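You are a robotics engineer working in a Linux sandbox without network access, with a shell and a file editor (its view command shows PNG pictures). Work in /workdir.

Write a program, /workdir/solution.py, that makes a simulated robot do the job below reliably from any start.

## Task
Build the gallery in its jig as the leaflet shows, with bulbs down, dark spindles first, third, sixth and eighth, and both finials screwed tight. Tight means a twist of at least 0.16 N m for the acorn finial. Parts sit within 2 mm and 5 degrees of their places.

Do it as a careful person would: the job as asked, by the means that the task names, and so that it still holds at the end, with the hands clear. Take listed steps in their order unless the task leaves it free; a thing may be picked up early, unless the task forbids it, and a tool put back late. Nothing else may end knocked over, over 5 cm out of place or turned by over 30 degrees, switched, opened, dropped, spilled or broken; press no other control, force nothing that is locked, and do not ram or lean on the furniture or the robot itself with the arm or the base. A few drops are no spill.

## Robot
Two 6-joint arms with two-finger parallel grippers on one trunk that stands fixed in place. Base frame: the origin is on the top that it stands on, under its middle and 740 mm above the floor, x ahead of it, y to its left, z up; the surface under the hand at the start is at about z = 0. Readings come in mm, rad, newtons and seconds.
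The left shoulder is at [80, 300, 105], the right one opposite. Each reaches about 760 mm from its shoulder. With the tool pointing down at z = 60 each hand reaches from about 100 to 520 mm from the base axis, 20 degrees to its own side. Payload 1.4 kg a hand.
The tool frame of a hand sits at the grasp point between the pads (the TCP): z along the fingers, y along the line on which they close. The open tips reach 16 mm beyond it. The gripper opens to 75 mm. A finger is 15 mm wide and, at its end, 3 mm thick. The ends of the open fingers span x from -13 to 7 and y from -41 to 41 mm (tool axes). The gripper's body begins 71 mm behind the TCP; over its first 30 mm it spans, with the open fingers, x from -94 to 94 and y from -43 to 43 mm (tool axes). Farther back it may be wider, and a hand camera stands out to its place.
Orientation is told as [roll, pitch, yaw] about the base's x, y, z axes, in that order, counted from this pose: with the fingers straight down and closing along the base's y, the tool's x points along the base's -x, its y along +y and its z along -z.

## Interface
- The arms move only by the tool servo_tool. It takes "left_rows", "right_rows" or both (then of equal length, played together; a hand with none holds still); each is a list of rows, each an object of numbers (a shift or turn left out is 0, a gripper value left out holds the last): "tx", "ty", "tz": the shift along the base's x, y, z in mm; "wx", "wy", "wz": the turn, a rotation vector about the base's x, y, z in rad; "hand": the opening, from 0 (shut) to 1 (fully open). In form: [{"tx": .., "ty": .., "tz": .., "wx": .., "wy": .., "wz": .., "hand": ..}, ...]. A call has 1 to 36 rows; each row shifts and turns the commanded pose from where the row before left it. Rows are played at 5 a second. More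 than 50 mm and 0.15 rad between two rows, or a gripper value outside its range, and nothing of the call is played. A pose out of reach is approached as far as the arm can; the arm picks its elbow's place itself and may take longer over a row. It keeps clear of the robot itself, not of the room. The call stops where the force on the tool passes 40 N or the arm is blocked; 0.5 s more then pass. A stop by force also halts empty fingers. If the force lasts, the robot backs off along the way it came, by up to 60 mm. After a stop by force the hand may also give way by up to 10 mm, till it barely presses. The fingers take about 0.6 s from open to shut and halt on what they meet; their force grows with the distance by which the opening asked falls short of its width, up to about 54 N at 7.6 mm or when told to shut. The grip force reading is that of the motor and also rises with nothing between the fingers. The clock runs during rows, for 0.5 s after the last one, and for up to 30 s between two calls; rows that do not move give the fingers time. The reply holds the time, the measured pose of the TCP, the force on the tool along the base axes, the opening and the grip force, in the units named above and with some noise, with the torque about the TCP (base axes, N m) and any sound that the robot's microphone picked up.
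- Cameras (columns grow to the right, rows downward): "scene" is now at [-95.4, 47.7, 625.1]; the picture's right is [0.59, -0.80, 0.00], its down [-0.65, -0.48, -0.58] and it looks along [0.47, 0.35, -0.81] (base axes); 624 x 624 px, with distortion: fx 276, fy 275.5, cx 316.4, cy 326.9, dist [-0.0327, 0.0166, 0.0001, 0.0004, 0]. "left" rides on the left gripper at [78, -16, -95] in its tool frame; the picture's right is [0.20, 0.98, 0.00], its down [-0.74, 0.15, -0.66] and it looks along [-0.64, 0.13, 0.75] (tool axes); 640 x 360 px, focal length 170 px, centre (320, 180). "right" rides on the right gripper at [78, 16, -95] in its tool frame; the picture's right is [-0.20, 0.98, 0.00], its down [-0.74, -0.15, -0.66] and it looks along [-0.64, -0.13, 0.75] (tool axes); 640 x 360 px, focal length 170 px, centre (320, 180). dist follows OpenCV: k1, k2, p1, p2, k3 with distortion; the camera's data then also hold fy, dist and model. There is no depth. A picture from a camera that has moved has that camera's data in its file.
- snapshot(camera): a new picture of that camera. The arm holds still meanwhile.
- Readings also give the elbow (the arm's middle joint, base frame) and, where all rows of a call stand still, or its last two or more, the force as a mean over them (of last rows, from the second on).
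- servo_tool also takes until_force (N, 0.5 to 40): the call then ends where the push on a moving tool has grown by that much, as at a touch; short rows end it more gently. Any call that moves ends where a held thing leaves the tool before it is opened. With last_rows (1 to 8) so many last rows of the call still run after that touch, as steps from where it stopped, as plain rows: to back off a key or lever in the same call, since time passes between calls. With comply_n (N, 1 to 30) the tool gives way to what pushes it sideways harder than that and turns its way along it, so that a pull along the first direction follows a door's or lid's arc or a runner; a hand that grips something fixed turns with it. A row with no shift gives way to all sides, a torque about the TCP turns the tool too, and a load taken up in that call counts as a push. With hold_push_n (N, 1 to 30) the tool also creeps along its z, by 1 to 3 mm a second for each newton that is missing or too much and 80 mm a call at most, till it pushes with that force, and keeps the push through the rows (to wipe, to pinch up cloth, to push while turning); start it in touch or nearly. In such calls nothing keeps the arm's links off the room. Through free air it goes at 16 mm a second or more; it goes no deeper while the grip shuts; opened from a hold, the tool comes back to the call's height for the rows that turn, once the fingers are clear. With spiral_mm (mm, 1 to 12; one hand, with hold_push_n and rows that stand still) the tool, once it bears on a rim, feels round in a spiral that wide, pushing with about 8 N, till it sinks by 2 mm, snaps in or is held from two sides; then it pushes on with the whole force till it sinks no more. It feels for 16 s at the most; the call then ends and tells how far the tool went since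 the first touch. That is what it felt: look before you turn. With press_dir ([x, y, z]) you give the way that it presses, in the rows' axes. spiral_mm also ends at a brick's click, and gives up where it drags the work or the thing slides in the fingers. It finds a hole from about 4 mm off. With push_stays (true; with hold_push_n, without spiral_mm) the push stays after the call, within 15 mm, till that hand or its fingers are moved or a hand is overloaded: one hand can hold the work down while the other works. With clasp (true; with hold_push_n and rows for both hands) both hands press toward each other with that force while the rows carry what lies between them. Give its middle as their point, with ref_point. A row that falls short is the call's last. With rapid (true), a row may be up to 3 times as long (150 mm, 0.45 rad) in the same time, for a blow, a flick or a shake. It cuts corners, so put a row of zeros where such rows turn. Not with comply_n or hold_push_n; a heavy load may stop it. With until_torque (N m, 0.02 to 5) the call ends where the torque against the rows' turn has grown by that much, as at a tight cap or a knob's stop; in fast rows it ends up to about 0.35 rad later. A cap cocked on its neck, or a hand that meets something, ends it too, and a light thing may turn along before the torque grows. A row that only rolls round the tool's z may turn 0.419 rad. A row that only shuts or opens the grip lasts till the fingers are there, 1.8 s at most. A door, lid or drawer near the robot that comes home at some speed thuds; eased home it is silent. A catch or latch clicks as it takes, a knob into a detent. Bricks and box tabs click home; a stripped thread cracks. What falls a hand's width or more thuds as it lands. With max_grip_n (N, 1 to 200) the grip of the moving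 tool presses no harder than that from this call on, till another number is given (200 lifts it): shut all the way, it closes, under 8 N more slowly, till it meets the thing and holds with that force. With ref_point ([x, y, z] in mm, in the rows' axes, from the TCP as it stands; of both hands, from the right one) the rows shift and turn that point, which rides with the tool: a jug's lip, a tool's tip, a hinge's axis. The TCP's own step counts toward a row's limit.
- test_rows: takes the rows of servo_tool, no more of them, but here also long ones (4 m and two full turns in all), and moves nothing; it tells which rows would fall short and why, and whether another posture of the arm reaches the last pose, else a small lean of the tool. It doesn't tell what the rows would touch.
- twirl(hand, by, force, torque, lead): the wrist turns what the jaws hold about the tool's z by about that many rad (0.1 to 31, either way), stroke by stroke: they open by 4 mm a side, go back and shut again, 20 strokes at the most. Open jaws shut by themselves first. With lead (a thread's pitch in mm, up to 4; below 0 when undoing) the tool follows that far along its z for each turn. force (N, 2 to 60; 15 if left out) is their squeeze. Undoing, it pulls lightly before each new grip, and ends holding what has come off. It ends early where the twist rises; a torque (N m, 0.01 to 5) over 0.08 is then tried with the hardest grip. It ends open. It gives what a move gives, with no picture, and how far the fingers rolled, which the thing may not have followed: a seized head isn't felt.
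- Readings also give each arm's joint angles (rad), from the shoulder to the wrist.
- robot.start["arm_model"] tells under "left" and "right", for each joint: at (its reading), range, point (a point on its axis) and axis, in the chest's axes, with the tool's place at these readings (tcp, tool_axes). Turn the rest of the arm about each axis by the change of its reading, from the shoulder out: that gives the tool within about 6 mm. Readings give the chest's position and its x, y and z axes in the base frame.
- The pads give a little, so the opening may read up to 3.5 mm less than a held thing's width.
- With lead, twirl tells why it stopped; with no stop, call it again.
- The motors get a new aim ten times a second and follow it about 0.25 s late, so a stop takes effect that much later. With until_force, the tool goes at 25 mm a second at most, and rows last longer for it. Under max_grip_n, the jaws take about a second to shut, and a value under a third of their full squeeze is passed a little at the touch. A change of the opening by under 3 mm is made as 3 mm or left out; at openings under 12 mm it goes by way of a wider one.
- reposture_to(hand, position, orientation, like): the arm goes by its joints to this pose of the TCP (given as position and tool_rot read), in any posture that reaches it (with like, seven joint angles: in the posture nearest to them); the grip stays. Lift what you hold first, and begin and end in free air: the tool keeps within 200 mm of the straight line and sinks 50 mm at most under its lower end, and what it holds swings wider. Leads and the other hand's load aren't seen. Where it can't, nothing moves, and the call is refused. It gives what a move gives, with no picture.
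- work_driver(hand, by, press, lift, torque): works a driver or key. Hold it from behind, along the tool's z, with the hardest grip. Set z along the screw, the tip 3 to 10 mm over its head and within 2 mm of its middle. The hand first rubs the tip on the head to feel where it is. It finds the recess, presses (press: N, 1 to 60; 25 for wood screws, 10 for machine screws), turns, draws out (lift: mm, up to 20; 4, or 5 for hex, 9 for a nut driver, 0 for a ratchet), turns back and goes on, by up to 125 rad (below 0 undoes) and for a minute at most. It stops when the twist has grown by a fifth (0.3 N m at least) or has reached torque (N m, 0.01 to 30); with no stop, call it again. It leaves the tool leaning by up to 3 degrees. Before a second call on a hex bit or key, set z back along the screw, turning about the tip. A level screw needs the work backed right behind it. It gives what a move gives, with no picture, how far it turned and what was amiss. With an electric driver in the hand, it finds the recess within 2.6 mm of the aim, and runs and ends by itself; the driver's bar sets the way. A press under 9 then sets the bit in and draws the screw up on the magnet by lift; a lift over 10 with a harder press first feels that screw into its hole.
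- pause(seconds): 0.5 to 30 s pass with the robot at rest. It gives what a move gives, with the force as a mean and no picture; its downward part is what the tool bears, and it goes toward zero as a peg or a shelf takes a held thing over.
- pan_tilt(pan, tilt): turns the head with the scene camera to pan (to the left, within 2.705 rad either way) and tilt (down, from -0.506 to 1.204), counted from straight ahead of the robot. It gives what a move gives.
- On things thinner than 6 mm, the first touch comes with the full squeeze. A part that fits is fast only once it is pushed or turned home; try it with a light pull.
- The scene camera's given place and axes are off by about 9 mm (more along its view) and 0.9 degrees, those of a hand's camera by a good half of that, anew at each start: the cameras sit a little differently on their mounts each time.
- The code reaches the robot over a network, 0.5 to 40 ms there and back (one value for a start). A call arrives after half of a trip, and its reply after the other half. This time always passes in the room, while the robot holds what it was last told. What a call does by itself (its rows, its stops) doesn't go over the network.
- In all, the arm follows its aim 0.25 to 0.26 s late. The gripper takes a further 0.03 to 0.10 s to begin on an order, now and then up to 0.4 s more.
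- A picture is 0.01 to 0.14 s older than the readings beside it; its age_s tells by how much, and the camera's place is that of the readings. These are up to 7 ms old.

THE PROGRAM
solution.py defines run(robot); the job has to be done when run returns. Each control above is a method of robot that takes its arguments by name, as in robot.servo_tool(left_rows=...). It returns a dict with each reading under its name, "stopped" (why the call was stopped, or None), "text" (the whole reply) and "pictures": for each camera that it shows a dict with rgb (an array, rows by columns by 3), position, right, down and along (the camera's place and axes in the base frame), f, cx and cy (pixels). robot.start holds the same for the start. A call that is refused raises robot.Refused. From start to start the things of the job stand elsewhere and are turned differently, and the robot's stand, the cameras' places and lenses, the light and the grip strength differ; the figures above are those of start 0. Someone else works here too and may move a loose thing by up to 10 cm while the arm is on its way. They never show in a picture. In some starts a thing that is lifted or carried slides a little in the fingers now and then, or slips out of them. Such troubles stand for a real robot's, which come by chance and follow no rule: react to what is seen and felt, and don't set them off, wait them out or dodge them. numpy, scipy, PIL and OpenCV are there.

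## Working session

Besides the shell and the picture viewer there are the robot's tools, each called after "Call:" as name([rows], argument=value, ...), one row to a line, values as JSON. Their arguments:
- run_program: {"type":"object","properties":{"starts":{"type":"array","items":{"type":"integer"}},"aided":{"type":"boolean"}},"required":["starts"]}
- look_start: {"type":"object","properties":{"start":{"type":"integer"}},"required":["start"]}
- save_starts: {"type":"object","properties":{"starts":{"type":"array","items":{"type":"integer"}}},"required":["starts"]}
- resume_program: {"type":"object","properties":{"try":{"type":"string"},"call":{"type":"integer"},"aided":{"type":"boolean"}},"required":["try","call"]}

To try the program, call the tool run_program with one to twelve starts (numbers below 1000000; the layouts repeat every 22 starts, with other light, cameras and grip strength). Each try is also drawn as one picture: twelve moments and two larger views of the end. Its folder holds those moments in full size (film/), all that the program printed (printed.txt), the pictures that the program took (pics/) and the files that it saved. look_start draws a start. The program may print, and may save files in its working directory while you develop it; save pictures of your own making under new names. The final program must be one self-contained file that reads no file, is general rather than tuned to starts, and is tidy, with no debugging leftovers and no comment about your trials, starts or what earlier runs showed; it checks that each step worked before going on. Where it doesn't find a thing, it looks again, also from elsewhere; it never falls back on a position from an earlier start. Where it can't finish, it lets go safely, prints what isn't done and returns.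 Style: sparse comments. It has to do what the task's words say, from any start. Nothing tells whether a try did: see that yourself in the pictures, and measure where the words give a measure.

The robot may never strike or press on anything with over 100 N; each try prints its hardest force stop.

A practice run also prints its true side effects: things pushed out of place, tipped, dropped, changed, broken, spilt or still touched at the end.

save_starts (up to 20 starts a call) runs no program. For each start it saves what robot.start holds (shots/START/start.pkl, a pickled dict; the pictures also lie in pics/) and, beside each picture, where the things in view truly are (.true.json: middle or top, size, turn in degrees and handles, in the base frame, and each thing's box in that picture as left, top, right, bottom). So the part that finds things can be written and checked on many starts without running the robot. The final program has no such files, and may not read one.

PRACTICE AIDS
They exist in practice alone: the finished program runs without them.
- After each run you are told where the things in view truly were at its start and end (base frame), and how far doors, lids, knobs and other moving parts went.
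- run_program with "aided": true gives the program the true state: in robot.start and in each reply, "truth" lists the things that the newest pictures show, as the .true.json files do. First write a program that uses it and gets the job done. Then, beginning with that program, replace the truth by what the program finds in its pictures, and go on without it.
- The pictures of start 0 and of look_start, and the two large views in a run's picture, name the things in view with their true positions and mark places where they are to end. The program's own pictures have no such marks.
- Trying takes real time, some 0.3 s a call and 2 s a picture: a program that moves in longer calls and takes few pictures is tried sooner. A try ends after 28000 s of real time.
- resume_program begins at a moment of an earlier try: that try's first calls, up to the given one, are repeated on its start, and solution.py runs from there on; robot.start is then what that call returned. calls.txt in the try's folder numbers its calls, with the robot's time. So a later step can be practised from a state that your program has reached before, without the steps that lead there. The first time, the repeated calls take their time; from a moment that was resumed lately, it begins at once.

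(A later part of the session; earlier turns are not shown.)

```bash
cd /workdir; cat src/a_geometry.py; cat dev/exp_base.py dev/full.py dev/build.py dev/brief.py dev/ed.py
```

```text
"""Builds the spindle gallery in its jig. Lengths are in mm, angles in rad."""
from contextlib import suppress
from functools import lru_cache
from itertools import product

import cv2
import numpy as np

EYE = np.eye(3)
X, Y, Z = EYE


# ---------------------------------------------------------------- poses

def dot(a, b):
    return np.einsum('...i,...i', a, b)


def norm(v):
    return np.sqrt(dot(v, v))


def unit(v):
    return v / np.maximum(norm(v), 1e-9)[..., None]


def turn(w):
    return cv2.Rodrigues(np.array(w, float))[0]


def pose(p=(0, 0, 0), R=EYE):
    T = np.eye(4)
    T[:3, :3], T[:3, 3] = R, p
    return T


def spin(w):
    return pose(R=turn(w))


def flat(x, y, z, yaw=0.0):
    return pose((x, y, z), turn(Z * yaw))


def inv(T):
    return pose(-T[:3, 3] @ T[:3, :3], T[:3, :3].T)


def carry(T, points):
    return np.asarray(points, float) @ T[:3, :3].T + T[:3, 3]


def shifted(T, by):
    return pose(T[:3, 3] + by, T[:3, :3])


def nudged(T, twist):
    return pose(T[:3, 3] + twist[:3], turn(twist[3:]) @ T[:3, :3])


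def about(point, w):
    R = turn(w)
    return pose(point - R @ point, R)


def gap(A, B):
    """The twist that nudges A to B."""
    return np.r_[B[:3, 3] - A[:3, 3], cv2.Rodrigues(B[:3, :3] @ A[:3, :3].T)[0].ravel()]


def lever(r):
    """Moves a twist to a point that lies r away."""
    M = np.eye(6)
    M[:3, 3:] = [[0, r[2], -r[1]], [-r[2], 0, r[0]], [r[1], -r[0], 0]]
    return M


def both(R):
    return np.kron(np.eye(2), R)


def swing(a, b):
    """The shortest turn from direction a to direction b."""
    c = np.cross(a, b)
    return turn(unit(c) * np.arctan2(norm(c), np.dot(a, b)))


def lean(T):
    return np.arccos(np.clip(T[2, 2], -1, 1))


def heading(v):
    return np.arctan2(v[1], v[0])


# ---------------------------------------------------------------- shapes

class Shape:
    """Boxes and turned profiles, with the edges that a camera sees of them."""
    RIM, HOLE, CREASE, UNSEEN = range(4)
    WEIGHT = np.array([1, 1, 0.35, 0], np.float32)

    def __init__(self, boxes=(), blocks=(), lathes=(), holes=(), lines=(), drums=(), bulk=(), step=6.0):
        self.boxes = [np.array(b, float) for b in (*boxes, *blocks)]
        self.lathes = [(x * X + y * Y, np.array(profile, float)) for x, y, profile in lathes]
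        self.step, marks, bands = step, [], []
        for box, i, a, b in product(self.boxes[:len(boxes)], range(3), (0, 1), (0, 1)):
            j, k = (i + 1) % 3, (i + 2) % 3
            ends = box.copy()
            ends[:, j], ends[:, k] = box[a, j], box[b, k]
            marks += self.line(*ends, EYE[j] * (2 * a - 1), EYE[k] * (2 * b - 1))
        for line in lines:
            marks += self.line(*np.array(line, float))
        for x, y, z, r, up in holes:
            marks += self.ring(np.array([x, y, z]), r, (0, up), (0, up), self.HOLE)
        for centre, profile in self.lathes:
            steps = np.diff(profile, axis=0)
            normals = unit(steps[:, ::-1] * [1, -1])
            for i, n in enumerate(normals):
                bend = np.linalg.det(normals[i - 1:i + 1]) if i else 0
                if bend > 0.3:
                    kind = self.CREASE if bend > 0.85 else self.UNSEEN
                    marks += self.ring(centre + Z * profile[i, 1], profile[i, 0], normals[i - 1], n, kind)
                count = int(np.ceil(norm(steps[i]) / 3)) if n[0] > 0.2 else 0
                bands += [[*centre[:2], *(profile[i] + steps[i] * (k + 0.5) / count), *n] for k in range(count)]
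        self.marks, self.bands = np.array(marks).reshape(-1, 13), np.array(bands).reshape(-1, 6)
        self.solids = np.array([[*b.mean(0), *(b[1] - b[0]) / 2, 0] for b in self.boxes + list(np.array(bulk))]
                               + [[x, y, (lo + hi) / 2, r, r, (hi - lo) / 2, 1] for x, y, r, lo, hi in drums])
        rounds = [(x, y, z, r) for x, y, r, lo, hi in drums for z in np.linspace(lo, hi, int((hi - lo) / 10) + 2)]
        self.cloud = np.array([m[:3] for m in marks] + [
            (x + r * np.cos(a), y + r * np.sin(a), z) for x, y, z, r in rounds for a in np.arange(6) * np.pi / 3])
        self.count = int(np.where(self.marks[:, 12] == self.UNSEEN, 0.4, 1).sum()) + 2 * len(bands)
        self.middle = (self.cloud.min(0) + self.cloud.max(0)) / 2
        self.radius = norm(self.cloud - self.middle).max()

    def line(self, p, q, a, b):
        length = norm(q - p)
        count = int(max(1, min(length, 9 * np.sqrt(length)) / self.step))
        return [[*(p + (q - p) * (k + 0.5) / count), *unit(q - p), *a, *b, self.CREASE] for k in range(count)]

    def ring(self, centre, r, a, b, kind):
        count = int(np.clip(r * 2.2, 10, 24))
        sense = a[1] if kind == self.HOLE else 1
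        spokes = [turn(Z * (k + 0.5) * 2 * np.pi / count)[:, 0] for k in range(count)]
        return [[*(centre + r * e), *np.cross(Z, e) * sense, *(a[0] * e + a[1] * Z), *(b[0] * e + b[1] * Z), kind]
                for e in spokes]

    def edges(self, eye, every=1):
        """For one eye or many: edge points, the normals of their sight planes, and their kinds."""
        eye, marks = eye[..., None, :], self.marks[::every].astype(eye.dtype)
        points, tangent, a, b = np.split(marks[:, :12], 4, axis=1)
        sight, rim = unit(eye - points), marks[:, 12] != self.HOLE
        fa, fb, normal = dot(sight, a), dot(sight, b), unit(np.cross(tangent, sight))
        normal[rim & (dot(normal, a + b) < 0)] *= -1
        kind = np.where(np.minimum(fa, fb) > 0, marks[:, 12].astype(int), self.RIM)
        kind[np.maximum(fa, fb) < np.where(rim, 0.08, 0.25)] = self.UNSEEN
        out = [(points + 0 * sight, normal, kind)]
        x, y, r, z, nr, nz = self.bands[::every].astype(eye.dtype).T
        ex, ey, ez = eye[..., 0] - x, eye[..., 1] - y, eye[..., 2] - z
        c = (nr * r - nz * ez) / (nr * np.hypot(ex, ey) + 1e-9)
        for side in (-1, 1):
            f = np.arctan2(ey, ex) + side * np.arccos(np.clip(c, -1, 1))
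            u, v = np.cos(f), np.sin(f)
            out.append((np.stack([x + r * u, y + r * v, z + 0 * f], -1), np.stack([nr * u, nr * v, nz + 0 * f], -1),
                        np.where(np.abs(c) < 0.95, self.RIM, self.UNSEEN)))
        return [np.concatenate(part, eye.ndim - 2) for part in zip(*out)]

    def hides(self, eye, points, grow=-0.25):
        far, ray = norm(points - eye) - 0.5, unit(points - eye)
        ray[np.abs(ray) < 1e-9] = 1e-9
        hidden = np.zeros(len(points), bool)
        for lo, hi in self.boxes:
            a, b = (lo - grow - eye) / ray, (hi + grow - eye) / ray
            enter, leave = np.minimum(a, b).max(1), np.maximum(a, b).min(1)
            hidden |= (enter < leave) & (enter < far) & (leave > 0)
        for centre, profile in self.lathes:
            e, level = eye - centre, ray[:, 0] ** 2 + ray[:, 1] ** 2
            mid = -(ray[:, :2] @ e[:2]) / level
            half = np.sqrt(np.maximum(((profile[:, 0].max() + grow) ** 2 - e[:2] @ e[:2]) / level + mid ** 2, 0))
            a, b = (profile[0, 1] - grow - e[2]) / ray[:, 2], (profile[-1, 1] + grow - e[2]) / ray[:, 2]
            enter = np.maximum(np.maximum(mid - half, np.minimum(a, b)), 0)
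            leave = np.minimum(np.minimum(mid + half, np.maximum(a, b)), far)
            i = np.nonzero(enter < leave)[0]
            if len(i):
                depth = enter[i, None] + (leave - enter)[i, None] * np.linspace(0.02, 0.98, 14)
                p = e + depth[..., None] * ray[i, None]
                wall = np.interp(p[..., 2], profile[1:-1, 1], profile[1:-1, 0]) + grow
                hidden[i] |= (norm(p[..., :2]) < wall).any(1)
        return hidden


JIG_TOP, BOARD_TOP, RACK_TOP = 26.0, 9.0, 21.0
FOOT_HIGH, TOP_HIGH, POST_HIGH, ROD_HIGH, TENON = 20.0, 16.0, 60.0, 106.0, 9.0
HOLES = (np.arange(8) - 3.5) * 28
RODS = (-127.0, 127.0)
RACK_HOLES = list(product((-100, -45, 10, 65), (0, 75)))


def slab(x, y, lo, hi):
    return (-x, -y, lo), (x, y, hi)


def jig_shape():
    top, inner, outer, tip, end, back = 34.5, 18.4, 31.3, 109.5, 145.5, 158.5
    blocks, lines = [], []
    for s, t in product((-1, 1), (-1, 1)):
        for a, b in (((tip, inner), (back, outer)), ((end, 0), (back, inner))):
            blocks.append(np.sort([(s * a[0], t * a[1], JIG_TOP), (s * b[0], t * b[1], top)], axis=0))
        path = np.array([(end, 0), (end, inner), (tip, inner), (tip, outer), (back, outer), (back, 0)]) * [s, t]
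        for a, b, n in zip(path, path[1:], (-s * X, -t * Y, -s * X, t * Y, s * X)):
            lines += [((*a, top), (*b, top), n, Z), ((*a, JIG_TOP), (*b, JIG_TOP), n, -Z)]
    return Shape(boxes=[slab(back, 100, 0, JIG_TOP)], blocks=blocks, lines=lines)


def leaflet_shape():
    corners = np.array([(-210, -96, 2), (210, -96, 2), (210, 42, 264), (-210, 42, 264)], float)
    face = unit(np.cross(X, corners[2] - corners[1]))
    lines = [(a, b, face, 0.1 * unit(np.cross(b - a, face)) - face) for a, b in zip(corners, np.roll(corners, -1, 0))]
    return Shape(lines=lines, bulk=[((-212, 23 * k - 98, 0), (212, 96, 44 * k + 46)) for k in range(6)], step=9)


BOARD = slab(164.7, 144.7, 0, BOARD_TOP)
ROD = [(0, 20), (2.7, 20), (2.7, 105.5), (0, 105.5)]
SPINDLE = [(0, 0), (3.9, 0), (3.9, 9), (7.3, 9.01), (7.3, 13.8), (4.4, 17.8), (8.1, 23.6), (8.1, 31.6), (6.4, 42),
           (4.7, 49), (6.2, 54.5), (6.9, 58.7), (6.9, 68.9), (3.9, 68.91), (3.9, 77.3), (0, 77.3)]
POST = [(0, 0), (11.7, 0), (11.7, 12.4), (9.3, 15), (9.7, 30), (9.3, 45), (11.7, 47.6), (11.7, 59.8), (0, 59.8)]
FINIAL = [(0, 0), (12, 0), (13.7, 1.8), (13.7, 13.6), (10.8, 15.3), (11.3, 19), (9.7, 24), (6, 28.3), (0, 31.7)]
SHAPES = {
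    'jig': jig_shape(),
    'leaflet': leaflet_shape(),
    'board': Shape(boxes=[BOARD], step=9),
    'stand': Shape(boxes=[BOARD] + [((-124.6, y - 16, BOARD_TOP), (90, y + 16, RACK_TOP)) for y in (0, 75)], step=8),
    'foot rail': Shape(boxes=[slab(144.9, 17.6, 0, 19.7)], lathes=[(x, 0, ROD) for x in RODS],
                       holes=[(x, 0, FOOT_HIGH, 4.1, 1) for x in HOLES], drums=[(x, 0, 3, 20, ROD_HIGH) for x in RODS]),
    'top rail': Shape(boxes=[slab(144.7, 14.4, 0, 15.7)], holes=[(x, 0, TOP_HIGH, 3, 1) for x in RODS]),
    'spindle': Shape(lathes=[(0, 0, SPINDLE)], drums=[(0, 0, 4.2, 0, 78), (0, 0, 7.3, 9, 69), (0, 0, 8.5, 22, 38)]),
    'post': Shape(lathes=[(0, 0, POST)], holes=[(0, 0, POST_HIGH, 3, 1), (0, 0, 0, 3, -1)], drums=[(0, 0, 12, 0, 60)]),
    'finial': Shape(lathes=[(0, 0, FINIAL)], holes=[(0, 0, 0, 3, -1)],
                    drums=[(0, 0, 14, 0, 15), (0, 0, 11.5, 15, 24), (0, 0, 7, 24, 32)]),
}


LOG=open("log.txt","w",buffering=1); _print=print
def print(*a,file=None,**k): _print(*a,file=LOG,**k)
class Spy:
    def __init__(s,robot): s._r=robot; s.start=robot.start; s.Refused=robot.Refused; s.n=0; s.truth=robot.start.get('truth'); s.t=0
    def __getattr__(s,name):
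        if name.startswith('_'): raise AttributeError(name)
        f=getattr(s._r,name)
        def call(**k):
            r=f(**k); s.n+=1; s.t=r.get('time',s.t)
            if 'truth' in r: s.truth=r['truth']
            if r.get('stopped'): print('  [%d] stopped:'%s.n,r['stopped'])
            for l in r['text'].split('\n'):
                if l and not l.startswith(('left_','right_','time','chest','head pan','left joints allow','right joints allow','stopped','picture','left picture','right picture')) and name!='snapshot': print('  [%d]'%s.n,l[:300])
            return r
        return call
class Pk(pickle.Pickler):
    def persistent_id(s,o):
        if isinstance(o,Spy): return ('spy',)
        if isinstance(o,View): return ('none',)
        if isinstance(o,Shape):
            for k,v in SHAPES.items():
                if v is o: return ('shape',k)
        if isinstance(o,type) and globals().get(o.__name__) is o and o.__module__==Spy.__module__: return ('cls',o.__name__)
class Up(pickle.Unpickler):
    def persistent_load(s,p): return s.spy if p[0]=='spy' else None if p[0]=='none' else SHAPES[p[1]] if p[0]=='shape' else globals()[p[1]]
def save(job,name):
    with open(name.replace(' ','_')+'.pkl','wb') as f: Pk(f).dump((job.robot.n,job))
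    print('CHECKPOINT',name,'call',job.robot.n,'t %.0f'%job.robot.t)
checkpoint=save
def restore(robot,path):
    u=Up(open(path,'rb')); u.spy=Spy(robot); u.spy.n,job=u.load()
    for a in job.arms:
        if robot is not None and a.name+'_position' in robot.start: a.read(robot.start)
    return job
DUMP=[True]; NL=[0,None]; _study=Scout.study; MR=np.array([1,1,1,1e3,1e3,1e3])
def dev_study(s,v):
    if NL[1] is not v and DUMP[0]:
        with open('st%03d.pk'%(NL[0]+1),'wb') as f: Pk(f).dump((s.robot.n,(s,cv2.imencode('.png',v.rgb)[1],v.f,v.centre,v.T,v.arm,v.state)))
    a=v.arm; C0=a.camera()[0]; h0=a.held and a.held.T; _study(s,v); again=NL[1] is v; NL[0]+=not again; NL[1]=v
    print('  %s %d [%d] t%.0f'%('also' if again else 'look',NL[0],s.robot.n,s.robot.t),(gap(C0,v.T)*MR).round(1),' '.join('%s%s%.0f'%('*'*(t is a.held),t.kind[:2],t.match*100) for t in s.world.things if t.share>.05),'' if a.held is None else (gap(h0,a.held.T)*MR).round(1))
    if not again: cv2.imwrite('ov%03d.jpg'%NL[0],overlay(v,s.world)[...,::-1])
    return v
Scout.study=dev_study
_pick=Scout.pick_out
def dev_pick(s,t,views,wanted):
    t0=time.process_time(); r=_pick(s,t,views,wanted)
    print('PICK',t.kind,'none' if t.T is None else '%s axis %s lean %.0f rating %.2f'%(t.middle.round(),t.T[:3,2 if t.kind in SMALL else 0],np.degrees(lean(t.T)),rating(r.values())),' '.join('%.0f'%(100*m) for m,_ in r.values()),'%.1fs'%(time.process_time()-t0)); return r
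Scout.pick_out=dev_pick
_plan=Hands.plan
def dev_plan(s,t,seat,v):
    t0=time.process_time(); a,g,S,to=r=_plan(s,t,seat,v); H=t.T@S@g.T
    print('PLAN',t.kind,t.middle.round(),'lean %.0f'%np.degrees(lean(t.T)),a.name,'tilt %.0f cost %.1f'%(np.degrees(g.tilt),g.cost),'z',H[:3,2],'yz %.2f'%H[2,1],'direct' if to is seat else 'STOP %s %s'%(to.T[:3,3].round(),to.T[:3,2]),'%.1fs'%(time.process_time()-t0)); return r
Hands.plan=dev_plan
_go=Arm.go
def dev_go(a,T,step=15,**k):
    r=_go(a,T,step,**k)
    if step==2.5: print('    press [%d] to z %.1f miss'%(a.robot.n,T[2,3]),(gap(T,a.tool)*MR).round(1),'F',a.force.round(),'w',a.width)
    return r
Arm.go=dev_go
_let=Hands.let_go
def dev_let(s,a,seat,S,left):
    t=a.held; _let(s,a,seat,S,left); print('LETGO',t.kind,'left %.1f'%left,'lost' if t.T is None else np.round(seat.misfit(t),2),'match %.2f'%t.match)
Hands.let_go=dev_let
_sw=Builder.stroke_for
def dev_sw(s,f,seat):
    a,g,p,q=r=_sw(s,f,seat); print('STROKE',a.name,'tilt %.0f span %.2f'%(np.degrees(g.tilt),p-q)); return r
Builder.stroke_for=dev_sw
_play=Arm.play
def dev_play(a,poses,width=None,**k):
    r=_play(a,poses,width,**k); f=sys._getframe(2)
    if sys._getframe(1).f_code.co_name=='swing_to' and a.width<32:
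        L=f.f_locals; tw=a.torque[2]+np.cross(a.tool[:3,3]-L['seat'].T[:3,3],a.force)[2]/1000
        print('   screw [%d] budget %.2f az %.2f twist %.3f prev excess %.3f z %.2f lift %.1f'%(a.robot.n,L['budget'],L['angle']-L['step'],tw,L['excess'][-1],L['height'](),L['lift']),a.force,a.width)
    return r
Arm.play=dev_play
LIMIT=[99]
class Enough(Exception): pass
def wrap_step(name):
    f=getattr(Builder,name)
    def g(s,t,seat):
        st=[x for x in s.steps if x.seat is seat]
        if st and sum(x.part is not None for x in s.steps)>=LIMIT[0]: raise Enough()
        f(s,t,seat)
        if st: st[0].part=t; save(s,st[0].name)
    setattr(Builder,name,g)
wrap_step('install'); wrap_step('fasten')
_ins=Builder.inspect
def dev_ins(s):
    _ins(s); print('INSPECT',' | '.join('%s %s'%(x.name[0]+x.name[-1],'-' if x.part is None else '%.1f %.1f'%x.seat.misfit(x.part)[:2]) for x in s.steps))
Builder.inspect=dev_ins
_ver=Hands.verify
def dev_ver(s,a,t):
    r=_ver(s,a,t); print('VERIFY',t.kind,r,'%.2f'%t.match); return r
Hands.verify=dev_ver
def timed(f):
    def g(*a,**k):
        t=time.process_time(); r=f(*a,**k); t=time.process_time()-t
        if t>1.5: print('   slow',f.__name__,'%.1f'%t)
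        return r
    return g
route=timed(route)
def get(job,kind): return [t for t in job.world.things if t.kind==kind]
def tell(job,word):
    for t in job.robot.truth or []:
        if word in t['name']: print('   truth',t['name'],t['centre'],t.get('yaw'),t.get('tilt'))
def say(a,tag): print('  ',tag,'tool',a.tool[:3,3],'lag',gap(a.sent,a.reading)[:3],'F',a.force,'M',a.torque,'w',a.width,a.reply[a.name+'_grasp_force'])
_try=Scout.try_travel
def dev_try(s,a,T,width=None):
    r=_try(s,a,T,width)
    if not r:
        print('   no way to',T[:3,3],T[:3,2],'q',a.aim(T))
        with open('noway%d.pk'%s.robot.n,'wb') as f: Pk(f).dump((s.robot.n,(s,a,T,width)))
    return r
Scout.try_travel=dev_try
QLOG=open('q.txt','w',buffering=1)
_play3=_play
def _play(a,poses,width=None,**k):
    r=_play3(a,poses,width,**k)
    if r and 'left_joint angles' in a.reply: QLOG.write(' '.join('%.5f'%x for x in (a.robot.n,a.side,*joints(a.sent,a.side),*a.q,*a.force,*a.torque,*a.sense,*a.reply[a.name+'_joint angles']))+'\n')
    return r
RESUME=None
LIMIT[0]=99
UNDO=False
def undo_test(J):
    for st in J.stages[-1]:
        f,seat=st.part,st.seat
        if f is None: continue
        a,g,first,last=J.stroke_for(f,seat)
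        def at(an,lift=0): H=seat.T@flat(0,0,1+lift,an)@g.T; return a.eased(H,H[:3,3])
        J.travel(a,at(last,rise_over(f,at(last))),39); J.look(a); a.go(at(last),step=8); J.look(a); a.go(at(last)); a.grip(0); out=[]
        for an in np.arange(last+.07,min(last+2.2,first),.07):
            a.go(at(an)); out.append(a.torque[2]+np.cross(a.tool[:3,3]-seat.T[:3,3],a.force)[2]/1000)
        print('UNDO',st.name,np.array(out)); a.grip(39); a.go(at(an,35))
def run(robot):
    J=restore(robot,RESUME) if RESUME else Builder(Spy(robot))
    try:
        if not RESUME: J.survey(); save(J,'survey')
        J.build()
        if UNDO: undo_test(J)
    except Enough: pass
    except Trouble as e:
        import traceback; traceback.print_exc(file=LOG); _print('FAILED',e)
    J.withdraw()
    _print('done',sum(s.part is not None for s in J.steps),'t',J.robot.t)
import sys,glob,os
def source(extra=()):
    return ''.join(open(f).read() for f in sorted(glob.glob('/workdir/src/[a-y]_*.py'))+list(extra))
if __name__=='__main__':
    open('/workdir/solution.py','w').write(source(['/workdir/dev/'+f for f in sys.argv[1:]]).rstrip()+'\n')
import sys,re,glob
for d in sorted(sum([glob.glob('/workdir/runs/%s*'%a) for a in sys.argv[1:]],[])):
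    print('==',d.split('/')[-1]); L=open(d+'/log.txt').read().split('\n'); n=0; out=[]; looks=0; prev=''
    for l in L:
        if l.startswith('    press'): n+=1
        elif l.startswith('  look'): looks+=1
        elif l.startswith('PLAN'):
            m=re.match(r'PLAN (\w+).*lean (\d+) (\w+) tilt (\S+).*(direct|STOP)',l); out.append('\n' if m[1][:2] in('fi',) else ''); out.append(' %s%s%s t%s%s'%(m[1][:2],'~' if int(m[2])>8 else '','R' if m[3]=='right' else '',m[4],' STOP' if m[5]=='STOP' else '')); n=looks=0
        elif l.startswith('LETGO'):
            m=re.match(r'LETGO .* left (\S+) (.*) match (\S+)',l); out.append(' p%d l%d%s m%s;'%(n,looks,' LEFT '+m[1] if float(m[1])>1.2 else '',m[3][2:]))
        elif l.startswith('   screw'): prev=(prev+' '+l.split('twist ')[1][:4])[-20:]
        elif l.startswith('CHECKPOINT finial'): out.append(' tw'+prev)
        elif l.startswith('CHECKPOINT survey'): out.append(' survey '+l.split('survey')[1])
        elif l.startswith('STROKE'): out.append(' '+l[7:])
        elif l.startswith('INSPECT'):
            v=re.findall(r'(-?\d+\.\d) (-?\d+\.\d)',l); out.append(' INSPECT n%d max %.1f %.1f'%(len(v),max(float(a) for a,b in v),max(abs(float(b)) for a,b in v)))
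        elif l.startswith(('Trying','VERIFY','   no way','   slow','UNDO','Traceback','<run')) or re.match(r'  \[\d+\]',l): out.append('\n  ! '+l.strip()[:200]+'\n')
    print(re.sub('\n+','\n',''.join(out)))
def sub(p,a,b,n=1):
    p='/workdir/'+p; s=open(p).read(); assert a in s,(p,a); assert n==0 or s.count(a)==n,(p,a,s.count(a)); open(p,'w').write(s.replace(a,b))
```

```bash
cd /workdir; ls runs | tail -12; python dev/brief.py 030 | cut -c1-900 | head -60
```

```text
027_start47
028_start46
029_start46
029_start51
030_start44
030_start45
030_start48
030_start55
030_start60
030_start61
031_start44
032_start44
== 030_start44
 survey  call 48 t 155 fo t0 p4 l6 m96; sp t20 p4 l5 m93; sp t10 p4 l5 m84; sp t20 p4 l5 m91; sp t10 p4 l5 m90; sp t10 p4 l5 m92; sp t10 p4 l5 m95; sp t10 p4 l5 m93; sp t20 p4 l5 m97; po t20 p21 l6 m88; po t20 p18 l5 m88; INSPECT n11 max 0.7 0.7 to t10
  ! VERIFY top rail True 0.94
 p7 l5 m94; to t0 p7 l5 m86;
 fi t30
  ! VERIFY finial False 0.03
  ! Trying again: the finial is not where it was.
 fi t20 p3 l5 m96; left tilt 0 span 4.20
  ! Trying again: a pose is out of reach.
 left tilt 0 span 4.20
  ! Trying again: the jig had been moved.
 left tilt 0 span 4.20
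  ! Trying again: the jig had been moved.
 left tilt 0 span 4.05
  ! Trying again: the jig had been moved.
 left tilt 0 span 4.20
  ! Trying again: the jig had been moved.
  ! Traceback (most recent call last):
  ! <run_path>.Trouble: a finial does not get tight

== 030_start45
 survey  call 50 t 168 fo t10 p6 l7 m95; sp t20 p5 l5 m93; sp t20 p4 l5 m89; sp t10 p4 l5 m91; sp t20 p4 l5 m87; sp t20 p5 l6 m93; sp t10 p6 l5 m91; sp t20 p4 l5 m90; sp t30 p4 l5 m96; po t30 p21 l6 m90; po~ t-60 p47 l15 m73; INSPECT n11 max 1.2 0.5 to t10 p6 l5 m83;
 fi t20 p3 l5 m92; left tilt 20 span 1.50 tw 0.22 0.28 0.40 0.49
 fi t40 p3 l5 m82; left tilt 0 span 4.05 tw 0.38 0.31 0.28 0.50 INSPECT n14 max 0.7 0.5
== 030_start48
 survey  call 54 t 195 fo t10 p7 l7 m95; sp t20 p6 l6 m93; sp t20 p4 l5 m90; sp t20 p5 l5 m94; sp t20 p4 l5 m91; sp t20 p4 l5 m92; sp t10 p4 l5 m93; sp t20 p4 l5 m87; sp t30 p4 l5 m93; po~ t50 p16 l5 m69; po t20 p24 l9 m78; INSPECT n11 max 1.0 1.0 to t10
  ! VERIFY top rail False 0.01
  ! Trying again: the top rail is not where it was.
 to t0 p7 l5 m76;
 fi t30 p4 l6 m97; left tilt 0 span 4.05 tw 0.07 0.14 0.34 0.44
 fi t40 p3 l5 m87; left tilt 0 span 4.05 tw 0.22 0.28 0.33 0.44 INSPECT n14 max 0.9 1.0
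== 030_start55
 survey  call 48 t 165 fo t10 p5 l6 m91; sp t20 p4 l5 m92; sp t20 p4 l5 m90; sp t20 p4 l5 m86; sp t20 p4 l5 m89; sp t20 p4 l5 m95; sp t10 p4 l5 m93; sp t20 p4 l5 m98; sp t20 p5 l6 m94; po t30 p21 l7 m89; po t30 p20 l5 m72; INSPECT n11 max 1.1 0.9 to t10 p7 l5 m79;
 fi t30 p5 l6 m91; left tilt 20 span 2.55 tw 0.20 0.32 0.38 0.48
 fi t20
  ! Trying again: the finial does not go in.
 p19 l21 m90; left tilt 0 span 3.30 tw 0.05 0.07 0.47 0.66 INSPECT n14 max 1.5 1.2
== 030_start60
 survey  call 56 t 187 fo t0 p5 l6 m90; sp t20 p4 l5 m91; sp t20 p4 l5 m91; sp t20 p5 l5 m95; sp t20 p4 l5 m93; sp t20 p4 l5 m91; sp t20 p4 l5 m96; sp t20 p4 l5 m94; sp t20 p4 l5 m94; po t30 p20 l5 m86; po t30 p19 l5 m75; INSPECT n11 max 0.7 0.8 to t10 p7 l5 m95;
 fi t20 p3 l5 m94; left tilt 10 span 2.55 tw 0.08 0.12 0.33 0.38
 fi~ t50 p9 l7 m79; left tilt 10 span 2.25 tw 0.09 0.20 0.32 0.39 INSPECT n14 max 1.3 1.7
== 030_start61
 survey  call 51 t 172 fo t10 p5 l6 m77; sp t40 p4 l5 m77; sp t40 p6 l5 m88; sp t40 p5 l5 m83; sp t50 p6 l5 m84; sp t50 p10 l6 m72; sp t40 p8 l7 m81; spR t30 p4 l5 m90; spR t30 p4 l5 m84; po t40 p21 l5 m79; po t20 p21 l6 m65; INSPECT n11 max 0.6 1.1 to t20 p6 l5 m86;
 fi t40 p4 l5 m89; left tilt 40 span 1.95 tw 0.31 0.31 0.41 0.45
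 fi t20 p3 l5 m87; left tilt 0 span 4.05 tw 0.30 0.29 0.38 0.51 INSPECT n14 max 1.2 0.9
```

```bash
cd /workdir; d=$(ls -d runs/030*55*); grep -n "PLAN finial" $d/log.txt; n=$(grep -n "PLAN finial" $d/log.txt | head -1 | cut -d: -f1); sed -n "$n,\$p" $d/log.txt | cut -c1-190 | head -110
```

```text
216:PLAN finial [370. 692.  25.] lean 0 left tilt 30 cost 0.4 z [ 0.32  0.38 -0.86] yz 0.01 direct 0.1s
310:PLAN finial [441. 644.  25.] lean 1 left tilt 20 cost 0.2 z [ 0.27  0.23 -0.94] yz 0.00 direct 0.1s
PLAN finial [370. 692.  25.] lean 0 left tilt 30 cost 0.4 z [ 0.32  0.38 -0.86] yz 0.01 direct 0.1s
  look 80 [431] t588 [-0.5  0.7 -0.2  0.4  0.1  2.9] fi92 fi91 bo100 
  look 81 [433] t589 [-0.1  0.3  0.   0.3 -0.2  1.3] fi96 fi95 bo85 
  look 82 [442] t600 [-0.4 -0.3  0.4 -0.5 -0.2 -2.1] ji95 fo70 to93 *fi98 fi99 le51 bo100 [ 0.1 -0.  -0.1 -0.  -1.2  0. ]
  look 83 [444] t601 [-0.2 -0.3  0.2 -0.7 -0.  -2.4] ji93 to91 *fi98 fi99 le48 bo100 [ 0.1 -0.  -0.1  0.1 -1.1 -0. ]
    press [446] to z 145.4 miss [ -0.9   1.    4.1   0.4  -2.6 -18.1] F [1. 1. 9.] w 26.1
  look 84 [448] t604 [-0.2  0.5  0.5 -0.2 -1.1  2.2] ji95 to90 *fi98 fi94 le51 bo100 [ 0.  -0.  -0.1 -0.1 -0.3  0. ]
    press [450] to z 145.0 miss [ -0.5   1.    2.1   3.2  -0.7 -15.1] F [3. 2. 7.] w 26.1
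    press [451] to z 142.5 miss [ -1.1   1.7   4.2   3.6  -3.  -15.1] F [1. 1. 9.] w 26.1
    press [452] to z 141.5 miss [ -0.5   1.1   4.7   1.4  -4.7 -15. ] F [ 0. -1. 12.] w 26.1
    press [453] to z 147.3 miss [ -0.3   0.9   0.1   1.5  -0.3 -13.1] F [-6.  1. -3.] w 26.1
  look 85 [456] t612 [ 0.3 -0.1  0.1  0.2 -1.6 -1.3] ji100 to57 fi91 fi95 le58 bo100 
LETGO finial left 0.8 [0.64 1.71 0.01] match 0.91
STROKE left tilt 20 span 2.55
  look 86 [460] t618 [-0.3  0.6 -0.8  2.3  2.  -0.4] ji91 fo70 to76 po82 po92 fi86 fi100 sp83 sp99 sp93 sp81 sp92 sp97 sp79 sp86 le62 bo89 
  look 87 [462] t620 [-0.2  0.3  0.4  1.9 -1.9 -0.3] ji79 fo69 to67 po80 fi96 fi99 sp91 sp95 sp88 sp88 sp84 sp93 sp83 sp75 le65 bo38 
   screw [465] budget 62.74 az 6.22 twist 0.097 prev excess 0.000 z 6.90 lift -0.5 [-5.3 -0.7  0. ] 27.0
   screw [466] budget 61.59 az 5.07 twist 0.145 prev excess -0.003 z 6.72 lift -0.7 [-5.2 -2.   0.1] 27.0
  look 88 [469] t634 [-0.2  0.8  0.   2.5 -0.5  1.7] ji82 fo66 to71 po83 fi91 fi100 sp90 sp96 sp82 sp96 sp90 sp93 sp89 sp83 le62 bo87 
   screw [472] budget 60.19 az 6.22 twist 0.100 prev excess 0.045 z 6.48 lift -0.5 [-7.3 -0.1  0. ] 26.4
   screw [473] budget 59.04 az 5.07 twist 0.086 prev excess 0.004 z 6.30 lift -0.7 [-7.7 -0.3 -0.5] 26.4
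  look 89 [476] t648 [-0.1  1.  -0.2  1.5  0.7  1.3] ji87 fo51 to77 po79 fi93 fi99 sp95 sp94 sp87 sp96 sp90 sp90 sp88 sp82 le60 bo93 
   screw [479] budget 57.64 az 6.22 twist 0.010 prev excess -0.059 z 6.00 lift -0.5 [1.1 0.3 3.5] 26.1
   screw [480] budget 56.49 az 5.07 twist 0.122 prev excess -0.088 z 5.82 lift -0.4 [-5.4 -2.   0.6] 26.1
  look 90 [483] t661 [-0.3  0.4  0.   2.2 -0.4  1.4] ji87 fo53 to71 po78 fi91 fi95 sp91 sp95 sp85 sp96 sp90 sp93 sp92 sp76 le62 bo87 
   screw [486] budget 55.09 az 6.22 twist 0.109 prev excess 0.006 z 5.58 lift -0.5 [3.1 1.1 5.7] 26.1
   screw [487] budget 53.94 az 5.07 twist 0.095 prev excess 0.012 z 5.39 lift -0.2 [-1.4 -0.7 -0.2] 26.1
  look 91 [490] t674 [-0.3  0.5  0.1  1.9 -0.9  0.7] ji85 fo51 to67 po80 fi91 fi99 sp91 sp95 sp88 sp96 sp90 sp93 sp83 sp83 le71 bo100 
   screw [493] budget 52.54 az 6.22 twist 0.027 prev excess -0.026 z 5.36 lift -0.5 [-4.1 -0.3  0.5] 26.7
   screw [494] budget 51.39 az 5.07 twist 0.118 prev excess -0.071 z 5.17 lift -0.6 [-4.7 -1.9  0.5] 26.7
  look 92 [497] t688 [-0.3  0.6  0.2  1.4 -0.4  1.7] ji87 fo42 to70 po74 fi91 fi97 sp92 sp94 sp92 sp100 sp87 sp95 sp89 sp76 le80 bo76 
   screw [500] budget 49.99 az 6.22 twist 0.049 prev excess 0.010 z 5.16 lift -0.5 [-6.1 -1.1 -0.4] 26.7
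   screw [501] budget 48.84 az 5.07 twist 0.065 prev excess -0.048 z 4.98 lift -0.7 [-8.3 -1.6 -0.1] 26.7
  look 93 [504] t702 [-0.6  0.2  0.5  0.9 -0.6 -0.4] ji80 fo50 to74 po71 fi90 fi97 sp96 sp93 sp91 sp97 sp87 sp90 sp89 sp83 le81 bo76 
   screw [507] budget 47.44 az 6.22 twist 0.071 prev excess -0.054 z 4.83 lift -0.5 [-4.7  0.  -0.5] 26.4
   screw [508] budget 46.29 az 5.07 twist 0.101 prev excess -0.002 z 4.65 lift -0.7 [-7.5 -1.1 -0.3] 26.4
  look 94 [511] t715 [-0.2  0.1  0.3  1.3 -0.8  0.5] ji86 fo57 to70 po75 fi93 fi97 sp94 sp97 sp97 sp97 sp90 sp95 sp86 sp80 le93 bo93 
   screw [514] budget 44.89 az 6.22 twist 0.103 prev excess -0.006 z 4.66 lift -0.5 [ 0.4 -1.   0.2] 26.4
   screw [515] budget 43.74 az 5.07 twist 0.139 prev excess 0.032 z 4.48 lift -0.6 [-7.1 -2.2  0.6] 26.4
  look 95 [518] t729 [-0.2  0.3  0.2  1.4 -0.8  0.8] ji78 fo48 to81 po68 fi93 fi99 sp94 sp97 sp92 sp98 sp87 sp93 sp84 sp80 le93 bo83 
   screw [521] budget 42.34 az 6.22 twist 0.091 prev excess 0.038 z 4.36 lift -0.5 [ 1.8 -0.5  3.1] 26.7
   screw [522] budget 41.19 az 5.07 twist 0.088 prev excess 0.007 z 4.18 lift -0.4 [-8.8 -1.8  0.5] 26.7
  look 96 [525] t742 [-0.4  0.1 -0.   1.8  0.3 -0.7] ji84 fo42 to81 po68 fi92 fi98 sp94 sp94 sp86 sp100 sp87 sp93 sp89 sp79 le80 bo43 
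   screw [528] budget 39.79 az 6.22 twist 0.030 prev excess -0.021 z 3.92 lift -0.5 [-2.9 -0.1  0.4] 26.7
   screw [529] budget 38.64 az 5.07 twist 0.064 prev excess -0.061 z 3.73 lift -0.6 [-1.3 -1.3 -0.5] 26.7
  look 97 [532] t756 [-0.2  0.6  0.3  0.6 -0.5  1.3] ji82 fo51 to78 po82 fi91 fi98 sp88 sp93 sp90 sp97 sp87 sp93 sp86 sp83 le93 bo76 
   screw [535] budget 37.24 az 6.22 twist 0.081 prev excess -0.037 z 3.57 lift -0.5 [-0.1 -0.7  1.4] 26.1
   screw [536] budget 36.09 az 5.07 twist 0.075 prev excess 0.001 z 3.38 lift -0.5 [-3.3 -0.8  1.2] 26.1
  look 98 [539] t769 [-0.3  0.8  0.4  1.7 -0.6  1.8] ji80 fo45 to85 po79 fi90 fi97 sp94 sp94 sp86 sp100 sp88 sp97 sp91 sp79 le87 bo66 
   screw [542] budget 34.69 az 6.22 twist 0.090 prev excess -0.023 z 3.19 lift -0.5 [-2.7  0.3 -0.5] 26.1
   screw [543] budget 33.54 az 5.07 twist 0.117 prev excess 0.009 z 3.00 lift -0.7 [-8.6 -1.5 -2.3] 26.1
  look 99 [546] t783 [-0.3  0.8  0.3  1.4 -0.3  1.7] ji93 fo43 to75 po71 fi92 fi99 sp94 sp95 sp90 sp100 sp92 sp93 sp91 sp79 le87 bo72 
   screw [549] budget 32.14 az 6.22 twist 0.036 prev excess 0.021 z 2.90 lift -0.5 [-4.3 -0.3  0.2] 26.7
   screw [550] budget 31.86 az 5.94 twist 0.088 prev excess -0.049 z 2.86 lift -0.6 [-6.6 -2.  -0.2] 26.7
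   screw [551] budget 31.58 az 5.66 twist 0.091 prev excess 0.002 z 2.81 lift -0.8 [-5.3 -2.6 -0.3] 26.7
   screw [552] budget 31.30 az 5.38 twist 0.106 prev excess 0.000 z 2.77 lift -1.0 [-4.1 -1.2  0. ] 26.7
   screw [553] budget 31.02 az 5.10 twist 0.112 prev excess 0.015 z 2.72 lift -1.2 [-7.9 -1.8 -0.4] 26.7
   screw [554] budget 30.99 az 5.07 twist 0.003 prev excess 0.014 z 2.72 lift -1.4 [3.9 0.5 5.5] 26.7
  look 100 [557] t798 [-0.2  0.5  0.2  1.4 -0.8  1.3] ji75 fo56 to77 po76 fi97 fi100 sp89 sp97 sp92 sp100 sp83 sp88 sp81 sp69 le93 bo89 
   screw [560] budget 30.71 az 7.34 twist 0.083 prev excess -0.095 z 2.81 lift -0.5 [ 5.5 -0.7  5.7] 26.7
   screw [561] budget 30.43 az 7.06 twist 0.069 prev excess -0.007 z 2.76 lift -0.2 [4.9 0.  3.5] 26.7
   screw [562] budget 30.15 az 6.78 twist 0.104 prev excess -0.021 z 2.72 lift -0.1 [ 6.1 -1.1  3.6] 26.7
   screw [563] budget 29.87 az 6.50 twist 0.101 prev excess 0.013 z 2.67 lift 0.0 [ 3.4 -1.   2.6] 26.7
   screw [564] budget 29.59 az 6.22 twist 0.067 prev excess 0.020 z 2.63 lift 0.1 [ 3.  -0.8  2.2] 26.7
   screw [565] budget 29.31 az 5.94 twist 0.072 prev excess -0.017 z 2.58 lift 0.1 [-4.3 -0.7 -4.6] 26.7
   screw [566] budget 29.03 az 5.66 twist 0.089 prev excess -0.016 z 2.54 lift -0.4 [-6.2 -0.7 -0.5] 26.7
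   screw [567] budget 28.75 az 5.38 twist 0.087 prev excess -0.002 z 2.49 lift -0.6 [-7.2 -1.5 -0.2] 26.7
   screw [568] budget 28.47 az 5.10 twist 0.087 prev excess -0.018 z 2.45 lift -0.8 [-4.2 -1.9  0.5] 26.7
   screw [569] budget 28.44 az 5.07 twist 0.087 prev excess -0.014 z 2.45 lift -0.9 [ 5.2 -0.2  5.1] 26.7
  look 101 [572] t816 [-0.5  0.4  0.3  1.2 -0.5  1. ] ji84 fo44 to86 po67 fi94 fi97 sp91 sp97 sp95 sp98 sp85 sp95 sp89 sp77 le93 bo97 
   screw [575] budget 28.16 az 7.34 twist 0.077 prev excess -0.011 z 2.48 lift -0.5 [ 3.8 -0.6  5.5] 26.4
   screw [576] budget 27.88 az 7.06 twist 0.086 prev excess 0.001 z 2.44 lift -0.2 [ 5.8 -0.9  5.7] 26.4
   screw [577] budget 27.60 az 6.78 twist 0.062 prev excess 0.003 z 2.40 lift 0.1 [ 4.6 -0.8  4.9] 26.4
   screw [578] budget 27.32 az 6.50 twist 0.091 prev excess -0.039 z 2.35 lift 0.3 [-0.8 -0.6 -2.1] 26.4
   screw [579] budget 27.04 az 6.22 twist 0.054 prev excess 0.005 z 2.31 lift -0.0 [ 4.8 -0.5  4.1] 26.4
   screw [580] budget 26.76 az 5.94 twist 0.115 prev excess -0.027 z 2.26 lift 0.1 [-1.6 -0.4 -2.8] 26.4
   screw [581] budget 26.48 az 5.66 twist 0.086 prev excess 0.030 z 2.22 lift -0.2 [-5.1 -1.5 -0.4] 26.4
   screw [582] budget 26.20 az 5.38 twist 0.096 prev excess -0.002 z 2.17 lift -0.4 [-4.6 -1.6  0.9] 26.4
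   screw [583] budget 25.92 az 5.10 twist 0.093 prev excess 0.006 z 2.13 lift -0.5 [-5.8 -2.  -1. ] 26.4
   screw [584] budget 25.89 az 5.07 twist 0.049 prev excess 0.001 z 2.12 lift -0.8 [-7.2 -2.3 -0.7] 26.4
  look 102 [587] t834 [-0.5 -0.2  0.3  1.2 -0.7 -0.3] ji75 fo57 to73 po78 fi83 fi99 sp90 sp98 sp92 sp98 sp88 sp90 sp81 sp89 le87 bo97 
   screw [590] budget 25.61 az 7.34 twist -0.001 prev excess -0.043 z 2.14 lift -0.5 [-0.4 -0.2  2.7] 26.4
   screw [591] budget 25.33 az 7.06 twist 0.114 prev excess -0.081 z 2.09 lift -0.4 [ 5.8 -0.4  5.9] 26.4
   screw [592] budget 25.05 az 6.78 twist 0.010 prev excess 0.034 z 2.05 lift -0.1 [4.1 0.6 3.2] 26.4
   screw [593] budget 24.77 az 6.50 twist 0.089 prev excess -0.079 z 2.01 lift -0.0 [ 5.5 -1.6  3.3] 26.4
   screw [594] budget 24.49 az 6.22 twist 0.071 prev excess 0.008 z 1.96 lift 0.1 [-6.4 -1.6 -5.2] 26.4
   screw [595] budget 24.21 az 5.94 twist 0.101 prev excess -0.013 z 1.92 lift -0.5 [-0.2 -0.6 -1.7] 26.1
   screw [596] budget 23.93 az 5.66 twist 0.196 prev excess 0.014 z 1.87 lift -0.8 [-2.3 -0.7  0.2] 26.1
   screw [597] budget 23.81 az 5.54 twist 0.203 prev excess 0.107 z 1.85 lift -0.9 [-0.8 -1.3  0.7] 26.1
   screw [598] budget 23.69 az 5.42 twist 0.322 prev excess 0.113 z 1.83 lift -1.1 [ 6.1 -0.5  5.2] 26.1
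   screw [599] budget 23.57 az 5.30 twist 0.380 prev excess 0.233 z 1.81 lift -0.8 [5.5 0.5 5.5] 26.1
   screw [600] budget 23.45 az 5.18 twist 0.488 prev excess 0.287 z 1.80 lift -0.5 [-6.  -1.5 -0.5] 26.1
  look 103 [603] t850 [ 0.2 -0.8 -0.1 -1.5 -1.9  0.8] ji83 fo100 to78 po65 fi76 st98 sp90 sp80 sp76 sp85 le65 
CHECKPOINT finial 2 call 603 t 850
PLAN finial [441. 644.  25.] lean 1 left tilt 20 cost 0.2 z [ 0.27  0.23 -0.94] yz 0.00 direct 0.1s
  look 104 [607] t856 [-0.1 -0.1 -0.8 -2.   1.8  0.3] fi95 bo100 
  look 105 [610] t859 [-0.1  0.2 -0.1  0.2 -0.   0.6] fi91 bo100 
  look 106 [618] t869 [-0.  -0.2 -0.2 -0.5 -1.1 -2.7] ji90 fo61 to67 po100 po71 *fi98 st98 sp82 sp82 sp100 sp78 sp82 sp100 sp95 sp90 le92 bo81 [-0.6 -0.1 -0.4 -1.6  2.   0.6]
  look 107 [620] t870 [-0.1  0.  -0.   0.3 -0.2  1. ] ji89 fo72 to57 po100 po72 *fi98 st97 sp59 sp69 sp91 sp94 sp76 sp100 sp98 sp98 le97 bo81 [ 0.  -0.  -0.1 -0.6  0.1  0.2]
    press [622] to z 146.6 miss [  0.3   0.8   0.8 -18.2  -5.4 -11.2] F [-1.  0.  9.] w 26.7
  look 108 [624] t874 [ 0.1  0.1 -0.4  0.2  1.9  0.9] ji90 fo70 to59 po100 po73 *fi98 st99 sp67 sp73 sp100 sp94 sp100 sp100 sp85 sp92 le95 bo81 [ 0.  -0.  -0.1 -0.9  1.3  0.4]
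    press [626] to z 147.2 miss [  0.5   1.5  -0.3 -17.2  -0.3 -10.5] F [-1.  1.  7.] w 26.7
  look 109 [628] t877 [-0.  -0.1  0.3 -0.2 -1.9 -2.5] ji91 fo58 to49 po100 po70 *fi98 st96 sp67 sp78 sp100 sp82 sp86 sp100 sp84 sp96 le100 bo79 [ 0.1  0.  -0.1 -0.9 -0.   0.3]
    press [630] to z 146.7 miss [  0.9   1.    0.6 -18.2  -3.7  -5.6] F [-0. -3. 11.] w 26.7
  look 110 [632] t880 [ 0.1 -0.1 -0.3 -0.7  1.3  1.8] ji96 fo49 to59 po100 po50 *fi98 st98 sp78 sp67 sp88 sp88 sp87 sp60 sp69 sp59 le95 bo80 [ 0.1 -0.  -0.   0.5  1.2 -0.2]
    press [634] to z 146.6 miss [  0.2   0.6   1.8 -11.9 -12.9 -11.9] F [-6. -0. 16.] w 26.7
  look 111 [636] t884 [-0.1  0.1  0.   0.7 -0.8 -0.1] ji88 fo66 to55 po97 po71 *fi100 st96 sp67 sp67 sp92 sp100 sp92 sp100 sp84 sp100 le95 bo85 [ 0.1 -0.  -0.1 -0.4  1.4  0.1]
    press [642] to z 146.9 miss [ -0.7   1.1   1.5 -14.6  -2.8 -12.6] F [-2.  1. 14.] w 26.7
  look 112 [644] t890 [ 0.   0.  -0.1 -0.1 -0.2  1.2] ji95 fo51 to51 po100 po37 *fi98 st94 sp62 sp73 sp80 sp78 sp77 sp60 sp63 sp54 le97 bo83 [ 0.1 -0.  -0.1  0.1  1.5 -0. ]
    press [647] to z 146.5 miss [  1.2   1.7   0.6 -13.1 -10.4 -10.6] F [1. 0. 9.] w 26.7
```

```bash
cd /workdir; cat dev/replay.py; cat /tmp/t2.py; ls runs/030_start55 | head -5; ls runs/030_start55 | wc -l; df -h /workdir | tail -1
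```

```text
import sys,json,glob,os; sys.path.insert(0,'/workdir/dev'); os.makedirs('/tmp/rp',exist_ok=True)
import build; _cwd=os.getcwd(); os.chdir('/tmp/rp'); exec(build.source(['/workdir/dev/devlib.py','/workdir/dev/exp_base.py'])); os.chdir(_cwd)
print=_print
from PIL import Image
class NoRobot:
    start={}; Refused=Exception
def load(path): return restore(NoRobot(),path)
def picture(run,n,name='left'):
    p=f'/workdir/runs/{run}/pics/{n:03d}_{name}'; d=json.load(open(p+'.json')); d['rgb']=np.array(Image.open(p+'.png').convert('RGB')); return d
def state(run,k):
    u=Up(open(f'/workdir/runs/{run}/st{k:03d}.pk','rb')); u.spy=Spy(NoRobot()); n,(J,png,f,c,T,arm,st)=u.load()
    v=View(dict(rgb=cv2.imdecode(png,1),f=f,cx=c[0]+.35,cy=c[1]+.35,position=T[:3,3],right=T[:3,0],down=T[:3,1],along=T[:3,2]),arm)
    return J,v
def mocked(J):
    exec(open('/workdir/dev/mock.py').read().split("if __name__")[0],globals()); mockify(); m=Mock(0)
    for a in J.arms: m.T[a.name]=a.sent; m.w[a.name]=a.width; a.read(m.reply())
    J.robot._r=m; globals()['save']=lambda *a:None; return m
def explain():
    global route
    _r=route
    def route(arm,room,goal,widths,load):
        r=_r(arm,room,goal,widths,load)
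        if r is None:
            for nm,q in (('start',joints(arm.sent,arm.side)),('goal',goal)):
                for lift in (0,25,30,35,40):
                    q=raised(q,arm.side,lift) if lift else q; T=arm.true(q)[0]; _,p,ax=chain(q,arm.side)
                    print(nm,q,T[:3,3],np.array([room.hand_clearance(T,arm.side,max(widths),50),room.clearance(*arm_balls(p,ax,arm.side),50),elbow_room(T,p,arm.side),room.clearance(carry(T,load[0]),0,50) if load else 0]))
            raise SystemExit
        return r
exec(open('/workdir/dev/replay.py').read())
run,k,lo,hi=sys.argv[1],*map(int,sys.argv[2:5])
J,v=state(run,k); J.study(v); a=J.active
f=min(J.finials,key=lambda t:norm(t.middle-a.tool[:3,3])); seat=min(J.stages[-1],key=lambda s:norm(s.seat.T[:3,3]-f.middle)).seat
print('top',J.stages[3][0].seat.misfit(J.top),'fin',seat.misfit(f))
D=np.loadtxt(f'/workdir/runs/{run}/q.txt')
for r in D[(D[:,0]>=lo)&(D[:,0]<=hi)]:
    a.sense=r[20:26]; T=inv(seat.T)@a.true(r[8:14])[0]; S=inv(seat.T)@a.true(r[2:8])[0]
    print(int(r[0]),'az %.2f'%heading(-T[:3,0]),'tips',np.array([carry(T,on_finger(FINGER_TIP,s,30))[:,2].min() for s in(-1,1)]).round(1),'xy',carry(T,(0,0,10))[:2].round(1),'lag',(gap(S,T)*MR).round(1),r[14:17])
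calls.txt
end_post_1.pkl
end_post_2.pkl
film
film.png
307
/dev/vda        252G  5.0G   77G   7% /
```

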